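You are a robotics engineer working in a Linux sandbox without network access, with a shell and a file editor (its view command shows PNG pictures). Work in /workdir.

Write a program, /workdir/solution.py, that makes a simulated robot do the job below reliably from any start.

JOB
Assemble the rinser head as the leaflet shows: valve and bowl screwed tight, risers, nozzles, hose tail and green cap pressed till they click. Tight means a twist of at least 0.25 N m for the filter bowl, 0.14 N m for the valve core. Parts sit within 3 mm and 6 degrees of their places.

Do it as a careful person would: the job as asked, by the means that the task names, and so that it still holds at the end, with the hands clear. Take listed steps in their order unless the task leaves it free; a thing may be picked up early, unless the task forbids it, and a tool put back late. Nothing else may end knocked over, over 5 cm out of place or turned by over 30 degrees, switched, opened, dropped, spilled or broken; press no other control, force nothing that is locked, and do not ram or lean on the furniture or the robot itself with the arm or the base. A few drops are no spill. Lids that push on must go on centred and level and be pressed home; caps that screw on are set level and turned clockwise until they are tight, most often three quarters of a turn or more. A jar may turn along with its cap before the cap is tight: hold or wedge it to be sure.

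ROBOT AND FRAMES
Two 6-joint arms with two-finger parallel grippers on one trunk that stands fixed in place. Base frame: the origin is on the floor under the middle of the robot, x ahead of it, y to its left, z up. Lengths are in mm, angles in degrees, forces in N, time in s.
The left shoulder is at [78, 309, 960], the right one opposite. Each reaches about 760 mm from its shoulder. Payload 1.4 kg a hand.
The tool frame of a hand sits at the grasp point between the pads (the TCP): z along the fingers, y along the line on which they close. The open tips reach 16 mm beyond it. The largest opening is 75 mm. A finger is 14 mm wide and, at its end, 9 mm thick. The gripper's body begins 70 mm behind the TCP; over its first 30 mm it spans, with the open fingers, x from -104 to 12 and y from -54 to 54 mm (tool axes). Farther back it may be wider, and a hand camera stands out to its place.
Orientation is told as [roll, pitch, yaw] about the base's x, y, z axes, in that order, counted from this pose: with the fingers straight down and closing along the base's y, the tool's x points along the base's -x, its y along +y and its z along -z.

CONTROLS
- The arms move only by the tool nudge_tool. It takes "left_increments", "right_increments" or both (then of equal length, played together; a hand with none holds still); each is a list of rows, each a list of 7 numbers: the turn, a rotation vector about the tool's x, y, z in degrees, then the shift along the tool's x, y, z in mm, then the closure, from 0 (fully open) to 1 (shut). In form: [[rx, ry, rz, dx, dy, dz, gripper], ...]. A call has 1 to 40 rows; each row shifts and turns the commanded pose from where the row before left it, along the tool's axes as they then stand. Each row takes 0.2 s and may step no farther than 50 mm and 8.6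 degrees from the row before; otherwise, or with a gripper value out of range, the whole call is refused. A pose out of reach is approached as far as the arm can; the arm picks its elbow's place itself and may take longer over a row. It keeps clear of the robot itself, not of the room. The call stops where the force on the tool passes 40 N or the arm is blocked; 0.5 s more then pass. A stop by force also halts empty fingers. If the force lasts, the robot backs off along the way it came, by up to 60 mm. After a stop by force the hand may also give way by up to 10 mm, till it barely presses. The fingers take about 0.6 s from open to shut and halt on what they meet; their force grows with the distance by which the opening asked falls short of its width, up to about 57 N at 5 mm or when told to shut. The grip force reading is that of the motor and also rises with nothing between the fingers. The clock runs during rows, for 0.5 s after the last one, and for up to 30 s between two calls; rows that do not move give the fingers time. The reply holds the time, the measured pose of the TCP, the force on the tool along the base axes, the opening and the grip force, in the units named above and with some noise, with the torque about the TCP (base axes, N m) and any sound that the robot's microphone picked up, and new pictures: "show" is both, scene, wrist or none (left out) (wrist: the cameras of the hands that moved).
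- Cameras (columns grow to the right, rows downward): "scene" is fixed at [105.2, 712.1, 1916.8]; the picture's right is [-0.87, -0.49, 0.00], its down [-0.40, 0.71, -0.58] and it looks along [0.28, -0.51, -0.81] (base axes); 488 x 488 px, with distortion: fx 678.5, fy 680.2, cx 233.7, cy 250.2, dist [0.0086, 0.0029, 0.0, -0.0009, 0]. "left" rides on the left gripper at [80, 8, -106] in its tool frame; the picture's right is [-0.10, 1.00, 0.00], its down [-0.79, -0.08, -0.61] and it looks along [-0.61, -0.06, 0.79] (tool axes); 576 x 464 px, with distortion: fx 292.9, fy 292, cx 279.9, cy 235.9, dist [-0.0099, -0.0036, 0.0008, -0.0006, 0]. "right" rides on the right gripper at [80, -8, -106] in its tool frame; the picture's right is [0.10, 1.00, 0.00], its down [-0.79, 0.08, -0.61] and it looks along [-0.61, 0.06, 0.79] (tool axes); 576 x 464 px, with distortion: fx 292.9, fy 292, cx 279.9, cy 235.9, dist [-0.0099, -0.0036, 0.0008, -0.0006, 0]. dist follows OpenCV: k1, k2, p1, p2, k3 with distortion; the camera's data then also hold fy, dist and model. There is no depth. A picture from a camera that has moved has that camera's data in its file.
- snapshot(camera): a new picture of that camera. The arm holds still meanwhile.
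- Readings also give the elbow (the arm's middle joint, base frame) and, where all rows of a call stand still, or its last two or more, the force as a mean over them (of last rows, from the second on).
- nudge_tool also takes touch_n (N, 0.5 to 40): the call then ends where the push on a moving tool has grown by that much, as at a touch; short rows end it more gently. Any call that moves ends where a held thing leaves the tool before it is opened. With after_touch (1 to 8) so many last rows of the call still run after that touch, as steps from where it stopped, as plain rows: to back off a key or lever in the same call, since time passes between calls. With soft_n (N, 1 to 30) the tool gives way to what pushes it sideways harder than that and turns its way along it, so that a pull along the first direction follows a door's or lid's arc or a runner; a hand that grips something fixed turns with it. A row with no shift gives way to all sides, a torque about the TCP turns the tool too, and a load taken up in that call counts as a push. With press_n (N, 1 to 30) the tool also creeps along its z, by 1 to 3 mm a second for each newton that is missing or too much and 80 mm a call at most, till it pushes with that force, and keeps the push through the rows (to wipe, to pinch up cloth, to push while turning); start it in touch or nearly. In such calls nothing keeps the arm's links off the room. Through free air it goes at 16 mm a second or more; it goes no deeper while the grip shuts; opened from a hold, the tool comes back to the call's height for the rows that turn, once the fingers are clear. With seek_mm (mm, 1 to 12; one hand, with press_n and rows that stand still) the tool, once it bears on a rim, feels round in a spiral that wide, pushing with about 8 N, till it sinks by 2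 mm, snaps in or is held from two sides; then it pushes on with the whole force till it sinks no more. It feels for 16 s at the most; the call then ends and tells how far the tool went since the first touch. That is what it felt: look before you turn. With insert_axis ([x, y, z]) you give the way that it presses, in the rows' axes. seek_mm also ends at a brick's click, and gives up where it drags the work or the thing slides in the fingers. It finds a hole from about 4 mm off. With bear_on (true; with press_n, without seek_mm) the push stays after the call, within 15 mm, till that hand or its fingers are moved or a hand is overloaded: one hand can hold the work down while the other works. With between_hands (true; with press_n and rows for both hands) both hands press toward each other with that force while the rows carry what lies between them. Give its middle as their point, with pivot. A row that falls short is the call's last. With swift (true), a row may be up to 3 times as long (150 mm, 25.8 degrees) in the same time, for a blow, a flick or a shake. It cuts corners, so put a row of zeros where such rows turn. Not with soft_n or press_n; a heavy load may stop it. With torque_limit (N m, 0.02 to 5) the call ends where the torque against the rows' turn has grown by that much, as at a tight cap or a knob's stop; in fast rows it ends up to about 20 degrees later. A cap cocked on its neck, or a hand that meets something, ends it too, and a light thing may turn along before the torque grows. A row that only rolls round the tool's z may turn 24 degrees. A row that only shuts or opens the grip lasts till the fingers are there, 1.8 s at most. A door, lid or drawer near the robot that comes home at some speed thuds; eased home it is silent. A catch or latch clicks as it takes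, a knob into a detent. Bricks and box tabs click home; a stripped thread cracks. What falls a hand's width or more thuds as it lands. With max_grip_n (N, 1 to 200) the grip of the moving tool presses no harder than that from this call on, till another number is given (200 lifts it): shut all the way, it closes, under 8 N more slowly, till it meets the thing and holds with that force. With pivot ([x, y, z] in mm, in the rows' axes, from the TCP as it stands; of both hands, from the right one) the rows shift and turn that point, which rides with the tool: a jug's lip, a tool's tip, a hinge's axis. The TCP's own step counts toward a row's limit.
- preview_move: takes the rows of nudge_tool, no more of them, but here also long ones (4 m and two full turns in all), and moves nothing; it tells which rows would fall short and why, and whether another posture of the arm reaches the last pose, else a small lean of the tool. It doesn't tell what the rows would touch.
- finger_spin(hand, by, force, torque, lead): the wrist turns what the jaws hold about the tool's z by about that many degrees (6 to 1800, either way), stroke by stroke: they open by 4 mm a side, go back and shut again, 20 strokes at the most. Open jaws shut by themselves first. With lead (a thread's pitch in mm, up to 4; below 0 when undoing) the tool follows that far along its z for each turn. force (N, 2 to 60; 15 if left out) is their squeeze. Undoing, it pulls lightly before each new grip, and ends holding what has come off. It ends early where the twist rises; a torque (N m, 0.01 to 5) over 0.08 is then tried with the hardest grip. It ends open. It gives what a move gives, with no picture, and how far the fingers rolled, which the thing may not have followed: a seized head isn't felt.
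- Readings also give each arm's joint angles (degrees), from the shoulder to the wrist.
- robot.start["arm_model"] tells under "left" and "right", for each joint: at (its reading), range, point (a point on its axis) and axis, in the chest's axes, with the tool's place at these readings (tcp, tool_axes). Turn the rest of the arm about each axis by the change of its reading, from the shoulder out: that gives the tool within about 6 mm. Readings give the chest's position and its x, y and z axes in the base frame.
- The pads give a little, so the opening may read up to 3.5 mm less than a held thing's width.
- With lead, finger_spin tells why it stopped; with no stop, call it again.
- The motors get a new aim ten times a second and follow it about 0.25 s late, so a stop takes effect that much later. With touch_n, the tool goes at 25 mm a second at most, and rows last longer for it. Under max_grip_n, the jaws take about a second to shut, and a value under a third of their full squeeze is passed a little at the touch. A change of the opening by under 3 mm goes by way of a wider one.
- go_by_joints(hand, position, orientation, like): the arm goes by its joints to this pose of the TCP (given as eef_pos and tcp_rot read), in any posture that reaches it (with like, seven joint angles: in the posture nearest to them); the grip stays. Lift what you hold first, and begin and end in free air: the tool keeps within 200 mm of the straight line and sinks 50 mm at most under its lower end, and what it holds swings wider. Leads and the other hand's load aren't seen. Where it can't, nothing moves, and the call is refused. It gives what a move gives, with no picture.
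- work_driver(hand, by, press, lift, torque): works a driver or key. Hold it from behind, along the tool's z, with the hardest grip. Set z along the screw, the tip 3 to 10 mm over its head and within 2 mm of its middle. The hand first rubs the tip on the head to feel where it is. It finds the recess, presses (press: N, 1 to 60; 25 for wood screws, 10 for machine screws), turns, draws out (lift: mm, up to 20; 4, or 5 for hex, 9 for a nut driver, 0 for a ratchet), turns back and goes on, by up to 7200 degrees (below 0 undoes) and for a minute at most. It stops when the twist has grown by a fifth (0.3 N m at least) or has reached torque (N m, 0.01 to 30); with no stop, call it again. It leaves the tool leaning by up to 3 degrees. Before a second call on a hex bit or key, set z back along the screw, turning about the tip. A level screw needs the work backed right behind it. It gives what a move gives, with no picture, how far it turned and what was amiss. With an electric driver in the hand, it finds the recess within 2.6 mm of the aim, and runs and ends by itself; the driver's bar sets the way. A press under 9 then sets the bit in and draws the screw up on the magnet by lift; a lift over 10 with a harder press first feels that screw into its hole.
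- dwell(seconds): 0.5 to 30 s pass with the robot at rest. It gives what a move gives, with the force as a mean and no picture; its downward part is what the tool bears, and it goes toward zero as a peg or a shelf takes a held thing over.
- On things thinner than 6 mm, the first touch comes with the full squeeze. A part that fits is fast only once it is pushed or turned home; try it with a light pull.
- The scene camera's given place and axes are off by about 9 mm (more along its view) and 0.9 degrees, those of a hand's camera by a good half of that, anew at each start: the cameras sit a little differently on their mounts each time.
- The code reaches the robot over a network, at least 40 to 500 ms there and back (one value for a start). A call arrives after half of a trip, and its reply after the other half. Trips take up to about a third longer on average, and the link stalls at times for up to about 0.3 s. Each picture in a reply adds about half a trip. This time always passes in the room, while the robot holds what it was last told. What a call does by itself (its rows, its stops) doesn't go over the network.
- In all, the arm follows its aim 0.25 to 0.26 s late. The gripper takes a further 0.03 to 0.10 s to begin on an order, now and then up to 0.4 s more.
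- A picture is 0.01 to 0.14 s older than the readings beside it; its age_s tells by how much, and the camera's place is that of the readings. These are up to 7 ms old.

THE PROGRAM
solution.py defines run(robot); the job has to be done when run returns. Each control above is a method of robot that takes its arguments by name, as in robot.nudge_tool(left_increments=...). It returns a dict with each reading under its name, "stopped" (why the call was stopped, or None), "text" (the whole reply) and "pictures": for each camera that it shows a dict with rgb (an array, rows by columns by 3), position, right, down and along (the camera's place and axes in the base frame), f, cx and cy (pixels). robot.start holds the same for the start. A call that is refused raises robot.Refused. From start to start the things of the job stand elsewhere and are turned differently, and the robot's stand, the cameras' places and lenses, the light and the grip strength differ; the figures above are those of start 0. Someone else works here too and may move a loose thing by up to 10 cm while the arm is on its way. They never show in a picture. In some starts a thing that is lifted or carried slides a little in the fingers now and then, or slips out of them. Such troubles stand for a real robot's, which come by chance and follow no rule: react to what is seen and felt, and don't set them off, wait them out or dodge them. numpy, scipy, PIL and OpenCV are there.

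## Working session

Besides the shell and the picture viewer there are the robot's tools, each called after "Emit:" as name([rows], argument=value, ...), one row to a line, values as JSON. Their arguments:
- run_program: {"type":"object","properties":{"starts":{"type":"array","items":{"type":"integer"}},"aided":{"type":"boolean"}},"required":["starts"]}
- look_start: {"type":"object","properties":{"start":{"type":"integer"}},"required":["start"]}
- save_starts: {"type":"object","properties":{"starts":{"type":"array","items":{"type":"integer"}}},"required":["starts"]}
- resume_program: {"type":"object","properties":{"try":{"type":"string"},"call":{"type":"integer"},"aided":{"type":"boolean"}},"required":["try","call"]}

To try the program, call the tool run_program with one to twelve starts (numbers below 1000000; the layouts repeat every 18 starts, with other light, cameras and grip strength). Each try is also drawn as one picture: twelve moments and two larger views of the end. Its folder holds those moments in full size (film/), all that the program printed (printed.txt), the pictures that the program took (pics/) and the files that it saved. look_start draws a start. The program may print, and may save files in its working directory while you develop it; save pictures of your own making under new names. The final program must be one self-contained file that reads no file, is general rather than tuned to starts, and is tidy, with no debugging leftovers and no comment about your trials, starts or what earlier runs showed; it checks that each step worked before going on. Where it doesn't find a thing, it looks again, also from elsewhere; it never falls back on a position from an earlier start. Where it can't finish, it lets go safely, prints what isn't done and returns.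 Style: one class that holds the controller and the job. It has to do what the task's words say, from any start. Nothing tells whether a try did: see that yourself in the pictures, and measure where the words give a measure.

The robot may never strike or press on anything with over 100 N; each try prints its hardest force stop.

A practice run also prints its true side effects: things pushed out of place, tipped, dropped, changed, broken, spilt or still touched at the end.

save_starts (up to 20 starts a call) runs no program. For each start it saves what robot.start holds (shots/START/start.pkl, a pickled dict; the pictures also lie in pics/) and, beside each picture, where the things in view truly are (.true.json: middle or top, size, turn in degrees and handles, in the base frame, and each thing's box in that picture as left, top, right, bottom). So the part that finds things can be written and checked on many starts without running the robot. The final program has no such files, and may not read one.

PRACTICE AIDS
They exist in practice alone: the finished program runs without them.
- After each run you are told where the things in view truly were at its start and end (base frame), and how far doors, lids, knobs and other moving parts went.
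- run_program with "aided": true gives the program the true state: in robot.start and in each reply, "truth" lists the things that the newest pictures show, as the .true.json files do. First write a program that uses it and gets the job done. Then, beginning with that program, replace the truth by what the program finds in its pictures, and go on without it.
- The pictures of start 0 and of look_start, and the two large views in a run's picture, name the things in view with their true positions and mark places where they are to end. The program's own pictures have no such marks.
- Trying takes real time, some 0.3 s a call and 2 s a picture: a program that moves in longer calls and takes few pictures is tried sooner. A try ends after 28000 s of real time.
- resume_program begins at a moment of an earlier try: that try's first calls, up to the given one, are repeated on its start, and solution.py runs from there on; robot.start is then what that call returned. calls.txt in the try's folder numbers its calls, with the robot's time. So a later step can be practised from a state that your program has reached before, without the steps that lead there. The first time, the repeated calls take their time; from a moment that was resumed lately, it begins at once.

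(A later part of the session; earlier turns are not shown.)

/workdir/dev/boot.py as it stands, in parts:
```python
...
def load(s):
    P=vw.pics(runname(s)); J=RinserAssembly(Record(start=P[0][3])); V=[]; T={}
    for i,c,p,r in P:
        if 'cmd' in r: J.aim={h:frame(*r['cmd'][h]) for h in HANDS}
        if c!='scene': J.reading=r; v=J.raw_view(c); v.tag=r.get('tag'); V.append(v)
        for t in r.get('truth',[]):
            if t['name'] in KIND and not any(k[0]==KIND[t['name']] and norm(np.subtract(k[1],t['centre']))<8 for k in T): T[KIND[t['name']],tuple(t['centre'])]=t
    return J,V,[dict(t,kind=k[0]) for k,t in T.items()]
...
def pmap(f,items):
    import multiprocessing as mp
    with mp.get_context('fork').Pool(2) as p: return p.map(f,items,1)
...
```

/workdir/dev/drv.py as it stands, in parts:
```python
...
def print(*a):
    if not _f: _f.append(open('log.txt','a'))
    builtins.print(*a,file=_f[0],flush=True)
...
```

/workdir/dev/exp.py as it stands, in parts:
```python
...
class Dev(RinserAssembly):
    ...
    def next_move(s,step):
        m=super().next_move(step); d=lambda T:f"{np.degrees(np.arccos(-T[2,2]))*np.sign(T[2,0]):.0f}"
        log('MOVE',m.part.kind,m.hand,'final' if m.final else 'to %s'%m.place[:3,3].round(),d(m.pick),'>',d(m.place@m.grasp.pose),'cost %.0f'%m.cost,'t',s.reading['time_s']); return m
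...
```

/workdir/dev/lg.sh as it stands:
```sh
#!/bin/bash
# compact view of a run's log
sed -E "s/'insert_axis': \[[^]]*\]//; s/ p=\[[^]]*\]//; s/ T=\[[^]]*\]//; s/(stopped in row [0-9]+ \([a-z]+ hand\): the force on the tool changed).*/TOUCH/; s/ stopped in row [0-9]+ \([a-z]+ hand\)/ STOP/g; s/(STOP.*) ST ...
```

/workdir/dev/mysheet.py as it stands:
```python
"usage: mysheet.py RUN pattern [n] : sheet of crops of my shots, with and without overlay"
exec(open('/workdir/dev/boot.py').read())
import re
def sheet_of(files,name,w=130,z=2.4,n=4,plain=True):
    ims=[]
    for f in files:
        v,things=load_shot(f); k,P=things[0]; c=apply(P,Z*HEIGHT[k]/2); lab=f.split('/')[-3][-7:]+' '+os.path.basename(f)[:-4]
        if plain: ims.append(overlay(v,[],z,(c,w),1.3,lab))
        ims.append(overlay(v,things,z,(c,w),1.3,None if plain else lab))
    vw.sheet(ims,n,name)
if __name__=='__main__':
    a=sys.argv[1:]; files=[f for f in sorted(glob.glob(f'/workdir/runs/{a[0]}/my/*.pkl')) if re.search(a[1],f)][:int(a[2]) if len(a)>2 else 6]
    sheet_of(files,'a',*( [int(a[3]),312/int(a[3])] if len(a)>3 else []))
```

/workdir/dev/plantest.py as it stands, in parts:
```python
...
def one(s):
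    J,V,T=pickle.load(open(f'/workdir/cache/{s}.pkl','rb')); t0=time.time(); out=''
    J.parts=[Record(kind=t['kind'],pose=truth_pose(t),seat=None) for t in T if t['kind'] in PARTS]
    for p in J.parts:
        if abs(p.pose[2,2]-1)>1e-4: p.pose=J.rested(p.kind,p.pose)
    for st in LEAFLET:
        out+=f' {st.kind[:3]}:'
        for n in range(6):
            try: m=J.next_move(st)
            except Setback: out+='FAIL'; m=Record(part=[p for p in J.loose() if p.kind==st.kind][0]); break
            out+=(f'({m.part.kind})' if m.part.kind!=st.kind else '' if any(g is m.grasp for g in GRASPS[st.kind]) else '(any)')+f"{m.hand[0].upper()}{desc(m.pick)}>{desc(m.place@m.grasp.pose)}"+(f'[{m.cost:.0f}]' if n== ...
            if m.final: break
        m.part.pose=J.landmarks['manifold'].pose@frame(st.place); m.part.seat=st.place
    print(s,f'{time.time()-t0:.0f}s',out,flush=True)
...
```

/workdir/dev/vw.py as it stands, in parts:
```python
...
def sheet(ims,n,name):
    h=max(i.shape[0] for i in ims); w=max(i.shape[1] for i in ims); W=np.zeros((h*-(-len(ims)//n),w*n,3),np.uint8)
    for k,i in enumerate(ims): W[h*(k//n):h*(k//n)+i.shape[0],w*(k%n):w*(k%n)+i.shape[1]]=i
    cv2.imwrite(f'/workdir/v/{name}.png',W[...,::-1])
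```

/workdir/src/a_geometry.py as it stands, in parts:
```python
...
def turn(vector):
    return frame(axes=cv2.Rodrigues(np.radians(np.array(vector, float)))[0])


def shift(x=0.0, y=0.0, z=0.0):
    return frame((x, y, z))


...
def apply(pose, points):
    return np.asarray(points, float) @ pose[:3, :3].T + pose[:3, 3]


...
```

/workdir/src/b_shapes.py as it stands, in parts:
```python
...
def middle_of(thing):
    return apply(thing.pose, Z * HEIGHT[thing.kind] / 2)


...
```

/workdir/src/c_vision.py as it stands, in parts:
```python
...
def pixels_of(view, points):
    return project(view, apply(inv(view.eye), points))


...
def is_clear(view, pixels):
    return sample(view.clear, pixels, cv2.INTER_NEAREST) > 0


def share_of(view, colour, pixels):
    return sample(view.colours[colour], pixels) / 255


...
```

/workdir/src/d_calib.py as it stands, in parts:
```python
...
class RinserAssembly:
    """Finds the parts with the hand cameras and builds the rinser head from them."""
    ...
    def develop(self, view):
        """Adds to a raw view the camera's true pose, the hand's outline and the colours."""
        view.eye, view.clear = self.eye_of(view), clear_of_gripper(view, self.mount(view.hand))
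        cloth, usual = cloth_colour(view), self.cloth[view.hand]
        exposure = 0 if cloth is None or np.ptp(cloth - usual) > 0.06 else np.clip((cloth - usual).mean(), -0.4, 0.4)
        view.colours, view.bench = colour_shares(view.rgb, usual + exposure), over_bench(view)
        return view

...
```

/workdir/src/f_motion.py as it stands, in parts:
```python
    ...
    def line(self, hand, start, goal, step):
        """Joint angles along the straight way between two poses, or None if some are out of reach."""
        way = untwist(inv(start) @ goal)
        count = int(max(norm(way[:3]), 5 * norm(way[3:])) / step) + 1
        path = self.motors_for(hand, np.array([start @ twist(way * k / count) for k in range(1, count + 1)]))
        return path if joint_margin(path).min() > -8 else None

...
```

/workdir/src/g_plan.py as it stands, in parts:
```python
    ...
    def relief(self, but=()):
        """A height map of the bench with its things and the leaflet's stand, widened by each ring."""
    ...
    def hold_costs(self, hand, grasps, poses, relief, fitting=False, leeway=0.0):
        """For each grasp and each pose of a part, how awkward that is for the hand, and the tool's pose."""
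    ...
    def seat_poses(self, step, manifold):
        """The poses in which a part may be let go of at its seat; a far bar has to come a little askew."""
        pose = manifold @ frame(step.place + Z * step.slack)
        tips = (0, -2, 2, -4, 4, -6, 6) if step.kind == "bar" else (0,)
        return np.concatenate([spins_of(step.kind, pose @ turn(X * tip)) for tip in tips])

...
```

```bash
cd /workdir && grep -v "bearings True" runs/012_start13/log.txt | cut -c1-170 | head -90
```

```text
FOUND 13 []
CHECKPOINT survey call 18
MOVE riser right final -15 > -15 cost 8 t 85.2
  ## track riser err [-0.9  1.1 -0.4] tilt 0.0/0 yaw 119.0 [ -8.  151.3 -24.6] [ 0.6  0.8 -0.6] same
  ## held riser err [-1.8 -0.3  1.9] tilt 0.3/1 yaw 119.0 [-11.1 151.7   6.4] d [ 0.4 -0.  -2.8 -0.4] q 0.89 s 1.74
  ## held riser err [-1.2  0.3  1.9] tilt 0.3/1 yaw 119.0 [-60.   46.4  21.4] d [-0.1  0.1  0.2  0.1] q 0.67 s 1.50
  ## held riser err [-2.3 -0.7  2.2] tilt 0.7/1 yaw 119.0 [-60.   46.4   9.4] d [ 0.7  0.1 -1.1 -0.5] q 0.76 s 1.57
  foot [-1.8 -0.1 16.9] -> [ 0.6 -1.3  4.9] F [-1.0, 1.0, 0.7]
[33] 118.5 slide<slide r7  F=[-1.9, 0.9, 5.9] g=14.9/50.9 heard: snap
  foot [ 0.6 -1.3  4.9] -> [ 0.6 -1.   2.1] F [-1.9, 0.9, 5.9]
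  push 0 [ 0.1 -0.9  1.6] F [-1.6, 0.2, 2.0] clicks 1
  ## FITTED riser err [-0.8  0.9  0. ] tilt 0.0/0 yaw 119.0 [-59.8  45.4 -12.6] rise -0.9 clicks 1
CHECKPOINT step 0 call 37
MOVE riser right final -38 > -38 cost 15 t 125.8
  bearings False [0. 0. 0.]
  ## track riser err [ 0.4  1.4 -1.2] tilt 0.0/0 yaw -22.0  [ 1.4  1.1 -1.2] same
  ## held riser err [-1.   0.9  1.5] tilt 1.9/0 yaw -22.0  d [-1.2  0.  -2.9  1.7] q 0.96 s 1.83
  ## held riser err [-0.7 -0.4  0.4] tilt 1.9/2 yaw -32.0 [62.  47.7 22.4] d [ 0.1 -0.1  1.6 -1.9] q 0.89 s 1.24
  ## held riser err [-0.4  1.3  1.2] tilt 0.3/0 yaw -31.0 [60.5 45.4  9.4] d [ 0.   0.   0.4 -0.1] q 0.88 s 1.56
  foot [-0.2 -0.2 18.5] -> [1.  0.7 4.6] F [0.1, 1.1, 0.7]
  foot [1.  0.7 4.6] -> [1.5 1.5 1.6] F [-0.4, 1.2, 3.2]
[50] 157.9 push<push r4  F=[0.4, -0.9, 6.5] g=14.5/50.9 heard: snap
  push 8 [-0.1  0.8 -0.2] F [0.4, -0.9, 6.5] clicks 2
  push 0 [ 1.1  1.3 -0.2] F [-1.4, -1.2, 2.2] clicks 2
  ## FITTED riser err [-1.   1.1  0. ] tilt 0.0/0 yaw -31.0 [ 60.5  45.4 -12.6] rise -0.1 clicks 2
CHECKPOINT step 1 call 54
MOVE bar left final -30 > -30 cost 15 t 164.9
  ## track bar err [-1.1 -0.6 -0.3] tilt 0.0/0 yaw -90.0  [-0.3 -0.2  0.9] same
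  ## held bar err [-1.7 -1.3 -0.2] tilt 1.0/1 yaw -90.0  d [ 2.5 -0.1  1.9  0.1] q 0.74 s 1.54
  ## held bar err [-1.4 -2.9  1.9] tilt 1.9/1 yaw -11.0 [-4.6 50.  58.4] d [ 0.1  0.  -0.  -0. ] q 0.90 s 1.54
  ## held bar err [-0.6  1.  -0.1] tilt 2.0/2 yaw -11.0 [-2.9 46.3 52.4] d [ 0. -0. -0.  0.] q 0.91 s 1.56
  foot [ 0.3 -1.4 11.7] -> [ 2.2 -0.5 11. ] F [-0.9, -0.3, 0.4]
  foot [-1.5 -0.4 14.6] -> [-0.4  1.   4.7] F [-0.9, 0.0, -0.4]
  foot [-0.4  1.   4.7] -> [ 0.8  0.6 -1.1] F [0.5, -1.8, 1.4]
  push 0 [0.1 1.3 0.7] F [-0.9, 0.9, -1.3] clicks 2
  ## FITTED bar err [-0.9  0.5  0. ] tilt 0.0/0 yaw -11.0 [ 0.2 45.9 35.4] rise -0.4 clicks 2
CHECKPOINT step 2 call 81
MOVE nozzle left to [366.   4. 740.] -15 > -15 cost 15 t 226.0
  ## track nozzle err [ 0.  -1.3 -0.8] tilt 0.0/0 yaw 90.0  [ 1.2 -0.6 -0.3] same
  ## held nozzle err [-0.4 -1.3 -0.5] tilt 1.4/0 yaw 90.0  d [ 0.7 -0.  -0.  -1. ] q 0.73 s 1.62
  ## held nozzle err [-3.3 -4.1  1.9] tilt 0.5/2 yaw 83.0  d [ 0.2 -0.1 -0.2  0.2] q 0.83 s 1.65
MOVE nozzle right final nan > 0 cost 8 t 254.1
  ## track nozzle err [-0.9 -1.7 -0.3] tilt 0.0/0 yaw 83.0  [-0.8 -1.5  0.2] same
  ## held nozzle err [-1.6 -0.7  0.2] tilt 0.5/1 yaw 83.0  d [-0.4 -0.1 -0.  -0.5] q 0.80 s 1.70
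  ## held nozzle err [-1.   2.2 -1.1] tilt 0.4/2 yaw 123.0 [-24.3  46.2  82.9] d [-0.1  0.   0.2 -0.2] q 0.81 s 1.66
  seat [-0.1 -0.2  0.2]
  ## held nozzle err [-0.3  0.2  1. ] tilt 0.3/1 yaw 123.0 [-24.5  47.2  72.9] d [ 0.3 -0.1 -0.5  0.2] q 0.81 s 1.66
  seat [-0.2 -0.3  0.7]
  foot [ 0.2 -0.6  9.1] -> [0.2 0.1 5.4] F [1.9, 2.0, 6.0]
[108] 291.8 slide<slide r2  F=[1.4, -0.4, -0.8] g=16.3/50.3 heard: pop, pop
[112] 298.7 slide<slide r9  F=[0.5, 2.1, 4.9] g=16.3/51.1 heard: snap
  foot [-0.9  0.9  9.9] -> [ 1.2 -0.1  6.1] F [0.5, 2.1, 4.9]
[115] 303.1 slide<slide r2  F=[0.7, 0.1, 0.6] g=16.3/51.3 heard: pop
[119] 309.9 slide<slide r10  F=[0.8, 0.2, 4.4] g=16.3/50.9 heard: snap
  foot [-1.2  1.5 11.1] -> [1.1 0.5 7. ] F [0.8, 0.2, 4.4]
[120] 311.6 slide<slide r4  F=[1.1, 1.1, -1.0] g=16.3/51.4 heard: pop
[126] 321.0 slide<slide r9  F=[1.2, 1.5, 6.2] g=16.3/51.1 heard: snap
  foot [-0.5  1.9 10.4] -> [0.7 0.5 5.8] F [1.2, 1.5, 6.2]
[127] 322.7 slide<slide r4  F=[2.6, 1.9, -1.2] g=16.3/50.9 heard: pop
[133] 332.0 slide<slide r9  F=[4.1, 1.7, 4.1] g=16.3/50.8 heard: snap
  foot [-0.8  2.   9.9] -> [0.2 1.  5.9] F [4.1, 1.7, 4.1]
[134] 333.7 slide<slide r4  F=[-1.9, 0.3, -2.4] g=16.3/51.2 heard: pop
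  foot [ 0.6 -2.  10.2] -> [ 1.6 -4.5  5.8] F [0.9, 0.7, 4.4]
  foot [ 0.2 -2.2 10.1] -> [ 1.3 -2.2  6.2] F [1.2, 1.7, 4.3]
[149] 357.3 slide<slide r2  F=[-1.3, -0.9, -0.3] g=16.3/50.8 heard: snap
  foot [-0.4 -0.8  9.1] -> [ 0.2 -1.1  5.7] F [2.1, 1.7, 5.6]
[152] 363.1 slide<slide r2  F=[-1.2, -0.4, -1.6] g=16.3/51.1 heard: pop
[155] 368.7 slide<slide r10  F=[2.5, 1.1, 5.6] g=16.3/50.4 heard: snap
  foot [-1.1  1.9 11.1] -> [-0.3  2.5  5.9] F [2.5, 1.1, 5.6]
[156] 370.4 slide<slide r4  F=[-0.6, -0.2, -1.3] g=16.3/51.1 heard: pop
[159] 376.0 slide<slide r10  F=[0.5, 0.4, 2.5] g=16.3/50.8 heard: snap
  foot [-2.3  0.8 11.2] -> [0.2 2.  6.3] F [0.5, 0.4, 2.5]
SETBACK the nozzle does not find its way in | fit enter
  ## held nozzle err [-1.   2.8  0.1] tilt 0.3/1 yaw 84.0  d [-0.1  0.2  0.2  0.2] q 0.82 s 1.71
  bearings False [0. 0. 0.]
MOVE nozzle right final 0 > 0 cost 8 t 392.7
  ## track nozzle err [-0.7 -1.1 -0.1] tilt 0.0/0 yaw 84.0  [ 0.5 -2.9  0.4] same
  ## held nozzle err [-0.3 -1.8 -0.3] tilt 0.7/0 yaw 83.0  d [-0.1  0.   0.2 -0.3] q 0.81 s 1.71
  ## held nozzle err [-0.5  1.6 -0.9] tilt 0.5/1 yaw 124.0 [-24.5  47.2  82.9] d [ 0.2 -0.  -0.2  0. ] q 0.84 s 1.67
  ## held nozzle err [-0.8  0.7 -0.3] tilt 0.4/1 yaw 124.0 [-24.6  48.2  73.9] d [-0.2  0.1  0.2 -0.3] q 0.81 s 1.63
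  foot [-0.3 -0.3  9.1] -> [ 1.  -0.7  7.1] F [-0.8, -0.2, 3.5]
  foot [-1.1  1.5 11.3] -> [0.2 0.4 7.1] F [0.7, 1.1, 4.0]
[191] 438.5 slide<slide r2  F=[2.0, 0.9, -1.9] g=16.6/51.0 heard: pop
[192] 441.6 slide<slide r11  F=[0.9, 0.1, 5.4] g=16.6/51.4 heard: snap
  foot [-1.   0.7 12.5] -> [-0.2  1.4  7.6] F [0.9, 0.1, 5.4]
  foot [ 0.4 -2.1 11.7] -> [-0.6 -1.4  9.1] F [0.9, 0.1, 7.0]
  foot [-1.   0.6 11.4] -> [0.3 0.1 6.6] F [-0.3, 0.2, 3.1]
[206] 464.4 slide<slide r2  F=[2.8, 0.3, -0.1] g=16.6/50.7 heard: pop
[209] 470.0 slide<slide r10  F=[1.2, -0.1, 4.3] g=16.6/51.1 heard: snap
  foot [-2.4  0.5 10.7] -> [0.1 0.8 7.2] F [1.2, -0.1, 4.3]
```

```bash
cd /workdir && for r in 010_start0 010_start4 009_start4; do echo == $r; dev/lg.sh $r 210 | grep -A7 -E "hover nozzle" | grep -vE "in hand|glide" | head -24; done; grep -v "bearings True" runs/012_start4/log.txt | cut -c1-200 | sed -n 37,44p
```

```text
== 010_start0
== 010_start4
== 009_start4
  ## hover nozzle mine [ 550.  -205.7  866.5] tilt 0.4 true [550.0, -204.0, 869.0] 0 yaw -118.0 foot on deck [-72.8  50.5  91.9]
  foot [-73.9  45.1  64.1] want [-75.  46.]
[97] 299.8 click<experiment r5 {'press_n': 20, 'seek_mm': 4, , } F=[1.0, 1.3, 11.4] g=16.5/54.7  the right tool went since the first touch: [3.2, 3.4, -2.9] heard: pop
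  foot [-77.9  49.8  52.3]
  ## sought nozzle mine [ 547.6 -200.2  828.1] tilt 4.5 true [548.0, -197.0, 833.0] 5 yaw -118.0 foot on deck [-79.7  48.2  55.9]
[98] 302.7 click<experiment r10 {'press_n': 30, , } F=[-4.1, -0.1, 21.4] g=16.5/54.4 
  foot [-84.8  50.2  47.7]
  ## pressed nozzle mine [ 547.6 -200.2  828.1] tilt 4.5 true [549.0, -191.0, 831.0] 6 yaw -118.0 foot on deck [-85.8  49.   53.9]
--
  ## hover nozzle mine [ 547.1 -255.2  866.9] tilt 0.2 true [547.0, -253.0, 869.0] 1 yaw -110.0 foot on deck [-23.7  49.2  91.9]
  foot [-24.6  45.7  65.3] want [-25.  46.]
[124] 385.4 click<experiment r5 {'press_n': 20, 'seek_mm': 4, , } F=[-0.2, -0.7, 9.7] g=16.5/55.4  the right tool went since the first touch: [15.5, -1.5, -7.1]
  foot [-29.2  65.6  53.4]
  ## sought nozzle mine [ 561.2 -247.2  830.8] tilt 9.8 true [566.0, -249.0, 836.0] 11 yaw -110.0 foot on deck [-28.4  68.1  58.9]
[125] 388.4 click<experiment r10 {'press_n': 30, , } F=[-2.8, -3.3, 25.0] g=16.5/55.1 
  foot [-29.8  68.8  49.3]
  ## pressed nozzle mine [ 561.2 -247.2  830.8] tilt 9.8 true [569.0, -249.0, 836.0] 14 yaw -110.0 foot on deck [-28.5  71.   58.9]
[90] 253.6 tighten<advance r40 {'torque_limit': 0.15} F=[-1.3, 1.1, 1.7] g=46.0/54.5 stopped in row 3 (right hand): the torque grew by the amount asked; the commanded pose is now the measured one
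  ## stroke 0 total 0 bowl err [-0.9  1.8 -1. ] tilt 0.0/0 yaw 174.0 [ 68.3 -34.6   8.4] twist -0.07 off [-1.6  0.6 -0.9] [-1.3, 1.1, 1.7] 46.0 stopped in row 3 (right hand): the torque grew by the am
CHECKPOINT tightish call 91
  ## a 2 bowl err [-0.9  1.8  0. ] tilt 0.0/0 yaw 173.0 [ 68.3 -34.6   7.4] turned 0.9 twist 0.07 -92.0 
  ## a 4 bowl err [-0.9  1.8  0. ] tilt 0.0/0 yaw 172.0 [ 68.3 -34.6   7.4] turned 2.6 twist 0.10 -92.0 
  ## a 6 bowl err [-0.9  1.8  0. ] tilt 0.0/0 yaw 170.0 [ 68.3 -34.6   7.4] turned 4.7 twist 0.04 -92.0 
  ## a 8 bowl err [-0.9  1.8  0. ] tilt 0.0/0 yaw 167.0 [ 68.3 -34.6   7.4] turned 6.8 twist 0.09 -92.0 
  ## a 10 bowl err [-0.9  1.8  0. ] tilt 0.0/0 yaw 165.0 [ 68.3 -34.6   7.4] turned 9.0 twist 0.05 -92.0 
```

```bash
cd /workdir && export OMP_NUM_THREADS=1 && ls runs/012_start13/my | head -24 | grep jpg | tr '\n' ' '; python - <<'EOF'
exec(open('/workdir/dev/mysheet.py').read().split("if __name__")[0])
fs=sorted(glob.glob('/workdir/runs/012_start13/my/*held_nozzle.pkl'))[3:5]+sorted(glob.glob('/workdir/runs/012_start8/my/*look_seal.pkl'))[1:3]+sorted(glob.glob('/workdir/runs/012_start4/my/*held_bowl.pkl'))[1:3]
sheet_of(fs,'a',150,312/150)
EOF
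```

```text
0019_look_riser.jpg 0024_held_riser.jpg 0025_held_riser.jpg 0026_held_riser.jpg 0036_fitted_riser.jpg 0038_look_riser.jpg 0043_held_riser.jpg 0044_held_riser.jpg 0045_held_riser.jpg 0053_fitted_riser.jpg 0056_look_bar.jpg 0061_held_bar.jpg 
```

View /workdir/v/a.png

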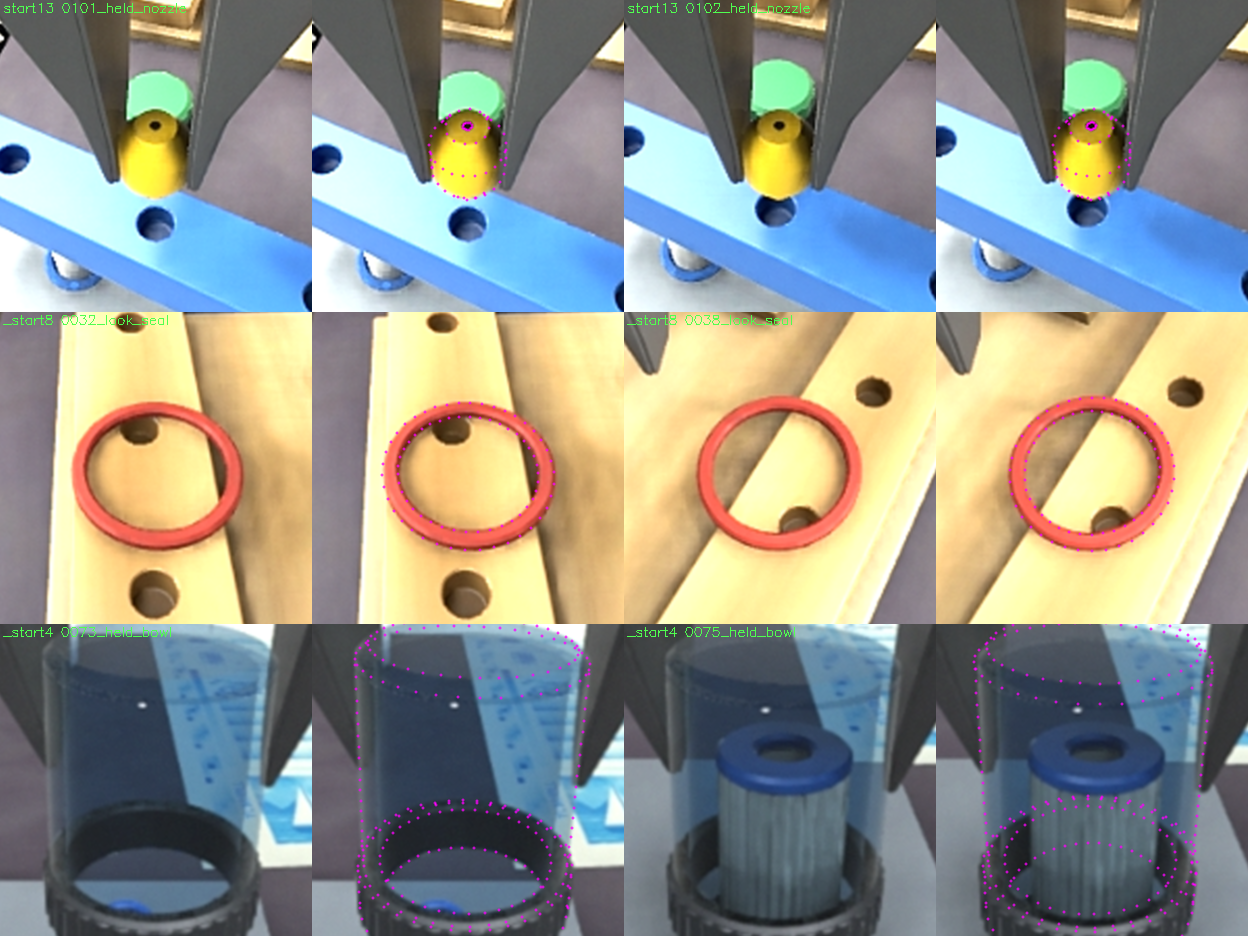

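```bash
cd /workdir && export OMP_NUM_THREADS=1 && cat > /tmp/d1.py <<'EOF'
exec(open('/workdir/dev/boot.py').read())
def ck(run,n):
    d,extra,_=pickle.load(open(glob.glob(f'/workdir/cache/ck/{run}_{n}_*.pkl')[0],'rb')); J=RinserAssembly.__new__(RinserAssembly); J.__dict__.update(d); return J
J=ck('012_start8',18)
m=J.next_move(LEAFLET[7]); p=m.part; print(m.grasp, m.cost)
p.in_hand=inv(m.grasp.pose); p.width=48; J.held['right']=p
for dz in (0,-1,1,2,3):
  for a in (0,2,-2):
    g=Record(pose=inv(shift(z=dz)@turn(Y*a)@p.in_hand),width=48,fits=True)
    print(dz,a,J.hold_costs('right',[g],J.seat_poses(LEAFLET[7],J.landmarks['manifold'].pose),J.relief([p]),True,2.5)[0].min().round(1),end=' | ')
print([ (p.kind,middle_of(p).round()) for p in J.parts])
EOF
python /tmp/d1.py; ls runs/012_start8/pics | head -40 | grep png | tr '\n' ' '
python - <<'EOF'
import cv2,glob,numpy as np
f=sorted(glob.glob('/workdir/runs/012_start8/pics/0[01]*_left.png'))[1:7]
a=[cv2.resize(cv2.imread(x)[::-1,::-1],None,fx=.7,fy=.7) for x in f]
cv2.imwrite('/workdir/v/a.png',np.vstack([np.hstack(a[:3]),np.hstack(a[3:])]))
EOF
```

```text
namespace(pose=array([[-0.99,  0.  , -0.13,  1.44],
       [ 0.  ,  1.  ,  0.  ,  0.  ],
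       [ 0.13,  0.  , -0.99, 12.91],
       [ 0.  ,  0.  ,  0.  ,  1.  ]]), width=48, fits=True, cost=np.float64(1.020625)) 11.746706134801459
0 0 1.6 | 0 2 1.3 | 0 -2 2.0 | -1 0 2.6 | -1 2 2.3 | -1 -2 3.0 | 1 0 0.9 | 1 2 0.6 | 1 -2 1.2 | 2 0 0.5 | 2 2 0.3 | 2 -2 0.8 | 3 0 0.4 | 3 2 0.2 | 3 -2 0.7 | [('bar', array([523., 210., 752.])), ('seal', array([491.,  39., 759.])), ('cap', array([ 378., -184.,  751.])), ('nozzle', array([488., 145., 761.])), ('nozzle', array([525., -29., 761.])), ('nozzle', array([375.,   5., 753.])), ('nozzle', array([558., 142., 761.])), ('riser', array([635., -23., 769.])), ('riser', array([625., 151., 769.])), ('bowl', array([472., -59., 780.])), ('tail', array([ 373., -243.,  763.])), ('core', array([635., -73., 759.]))]
000_left.png 000_right.png 000_scene.png 004_left.png 005_left.png 006_left.png 008_left.png 009_left.png 011_left.png 012_left.png 015_right.png 017_right.png 018_right.png 020_right.png 021_right.png 023_right.png 024_right.png 028_right.png 035_right.png 038_right.png 
```

View /workdir/v/a.png

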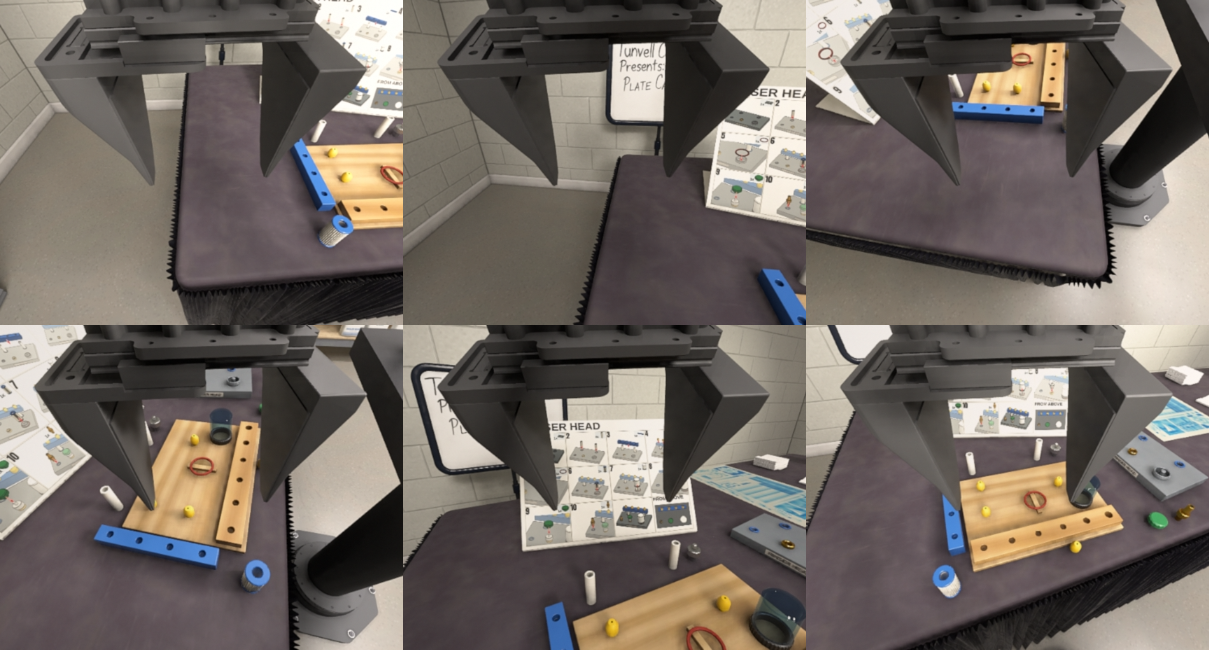

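```bash
cd /workdir && export OMP_NUM_THREADS=1 && cat > /tmp/d2.py <<'EOF'
exec(open('/workdir/dev/boot.py').read())
def one(s):
    J,V,T=pickle.load(open(f'/workdir/cache/{s}.pkl','rb')); V=V[:14] if len(V)>14 else V
    xs,ys=np.arange(260,800,6.),np.arange(-620,700,6.); g=np.stack(np.meshgrid(xs,ys,TABLE),-1)[:,:,0]; tot=0;seen=0
    for v in V:
        if not hasattr(v,'colours'): e=v.eye; J.develop(v); v.eye=e
        px=pixels_of(v,g); c=is_clear(v,px)*(apply(inv(v.eye),g)[...,2]>50); tot=tot+c*share_of(v,COLOUR['cloth'],px); seen=seen+c
    im=np.dstack([tot/np.maximum(seen,1)*255]*2+[(seen==0)*120]).astype(np.uint8)
    B=J.landmarks['board'].pose
    for P in ([(-400,-140,0),(700,-140,0)],[(-400,-140,0),(-400,213,0)],[(-400,213,0),(700,213,0)]):
        u=(apply(B,P)[:,:2]-[260,-620])/6; cv2.line(im,tuple(u[0].astype(int)),tuple(u[1].astype(int)),(255,0,0),1)
    im=cv2.resize(im,None,fx=1.5,fy=1.5); cv2.putText(im,str(s),(3,12),0,.45,(255,80,80),1); return im
vw.sheet(pmap(one,range(18)),9,'a')
EOF
python /tmp/d2.py
```

```text
multiprocessing.pool.RemoteTraceback: 
"""
Traceback (most recent call last):
  File "/tmp/d2.py", line 7, in one
    px=pixels_of(v,g); c=is_clear(v,px)*(apply(inv(v.eye),g)[...,2]>50); tot=tot+c*share_of(v,COLOUR['cloth'],px); seen=seen+c
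                                                                                   ~~~~~~~~^^^^^^^^^^^^^^^^^^^^^^
  File "/tmp/rinser_4954.py", line 556, in share_of
    return sample(view.colours[colour], pixels) / 255
                  ~~~~~~~~~~~~^^^^^^^^
TypeError: 'NoneType' object is not subscriptable
"""

The above exception was the direct cause of the following exception:

Traceback (most recent call last):
  File "/tmp/d2.py", line 13, in <module>
    vw.sheet(pmap(one,range(18)),9,'a')
             ~~~~^^^^^^^^^^^^^^^
  File "<string>", line 31, in pmap
TypeError: 'NoneType' object is not subscriptable
```

View /workdir/v/a.png

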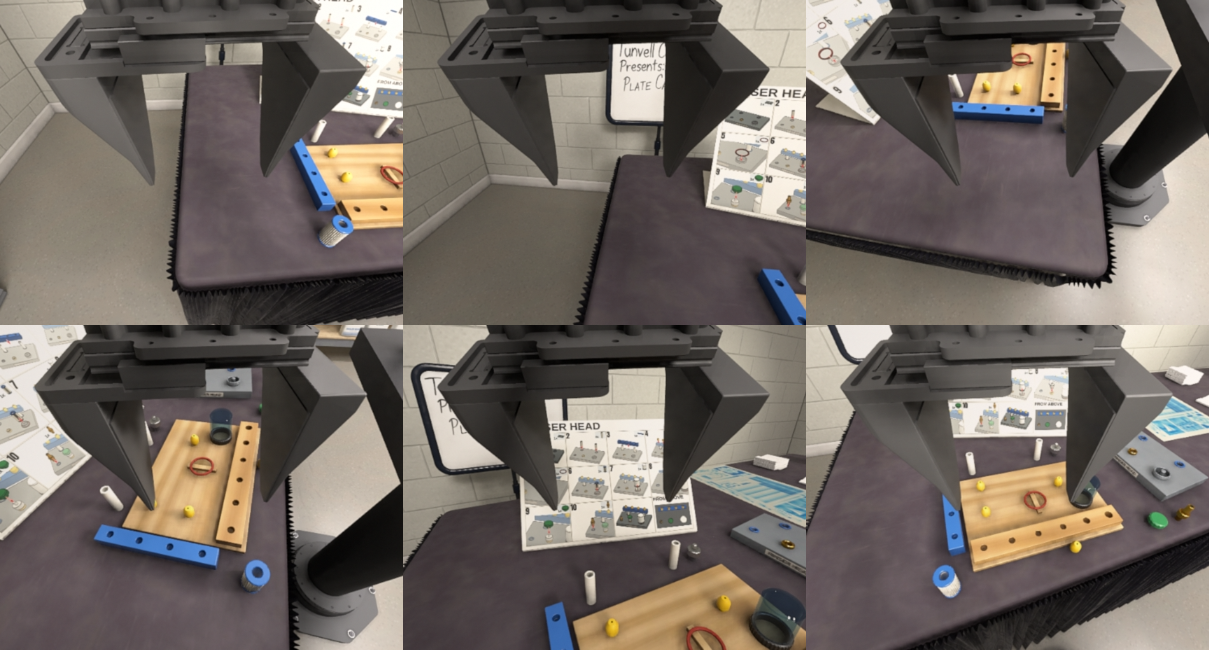

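```bash
cd /workdir && export OMP_NUM_THREADS=1 && sed -i "s/if not hasattr(v,'colours'):/if getattr(v,'colours',None) is None:/; s/J,V,T=pickle.load(open(f'\/workdir\/cache\/{s}.pkl','rb'));/J,V,T=pickle.load(open(f'\/workdir\/cache\/{s}.pkl','rb')); J.fix=dict.fromkeys(HANDS,np.eye(4));/" /tmp/d2.py && python /tmp/d2.py; cat dev/cal.py dev/fnd.py
```

```text
exec(open('/workdir/dev/boot.py').read())
def one(s):
    J,V,T=load(s); t=time.time(); S=[v for v in V if v.tag=='survey']
    for h in HANDS: J.know_camera([v for v in S if v.hand==h])
    for v in S: J.develop(v)
    J.calibrate(S); out=f'{s} {time.time()-t:.0f}s '+' '.join(h[0]+k[0]+str(sum(a.view.hand==h and a.kind==k for a in J.sightings)) for h in HANDS for k in LANDMARKS)
    for k in LANDMARKS:
        tr=[t for t in T if t['kind']==k][0]
        if k in J.landmarks: p=J.landmarks[k].pose; out+=f" {k[0]} {(p[:2,3]-tr['centre'][:2]).round(1)} {(heading(p[:,0])-tr['yaw']+180)%360-180:.1f}"
    E=np.array([untwist(inv(J.eye_of(a.view))@J.landmarks[a.kind].pose@inv(a.pose)) for a in J.sightings])
    out+=f" res {np.sqrt((E**2).mean(0)).round(1)}"
    print(out,flush=True)
    for v in V:
        if v.tag!='survey': J.develop(v)
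    for v in V: v.colours=None
    J.robot=None; J.reading=None
    pickle.dump((J,V,T),open(f'/workdir/cache/{s}.pkl','wb'))
if __name__=='__main__': pmap(one,[int(a) for a in sys.argv[1:]] or range(18))
exec(open('/workdir/dev/boot.py').read())
def cache(s):
    J,V,T=pickle.load(open(f'/workdir/cache/{s}.pkl','rb'))
    for v in V:
        e=v.eye; J.develop(v); v.eye=e; v.bench=over_bench(v)
    return J,V,T
def tcentre(p):
    P=apply(p.pose,CORNERS[p.kind]); return (P.min(0)+P.max(0))/2
def report(J,T):
    out=''; sc=[]; err=[]
    for t in T:
        if t['kind'] in LANDMARKS: continue
        c=[p for p in J.parts if p.kind==t['kind'] and norm(middle_of(p)-t['centre'])<12]
        if not c: out+=f" MISS {t['kind']} {t['centre']} {t['tilt']};"; continue
        p=c[0]; p.ok=1; e=middle_of(p)-t['centre']; tilt=angle_between(p.pose[:3,2],Z); d=abs(tilt-t['tilt']); sc.append((round(float(p.score),2),p.kind)); err.append(norm(e))
        if p.kind in('riser','cartridge'): d=min(d,abs(180-tilt-t['tilt']))
        if norm(e)>3.5 or d>4: out+=f" {p.kind} e={e.round(1)} tilt {tilt:.0f}/{t['tilt']} sc {p.score:.2f};"
    for p in J.parts:
        if not hasattr(p,'ok'): out+=f" FALSE {p.kind} {middle_of(p).round()} {p.score:.2f};"
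    return f"med {np.median(err):.1f} low {sorted(sc)[:2]}"+out
def one(s):
    J,V,T=cache(s); t=time.time(); S=[v for v in V if v.tag=='survey']; extra=[]
    for k,n in PARTS.items():
        f=J.search(k,S,n); J.parts+=f[:n]; extra+=[(k,middle_of(p).round().tolist(),round(float(p.score),2)) for p in f[n:]]
    print(s,f'{time.time()-t:.0f}s',report(J,T),extra or '',flush=True)
if __name__=='__main__': pmap(one,[int(a) for a in sys.argv[1:]] or range(18))
```

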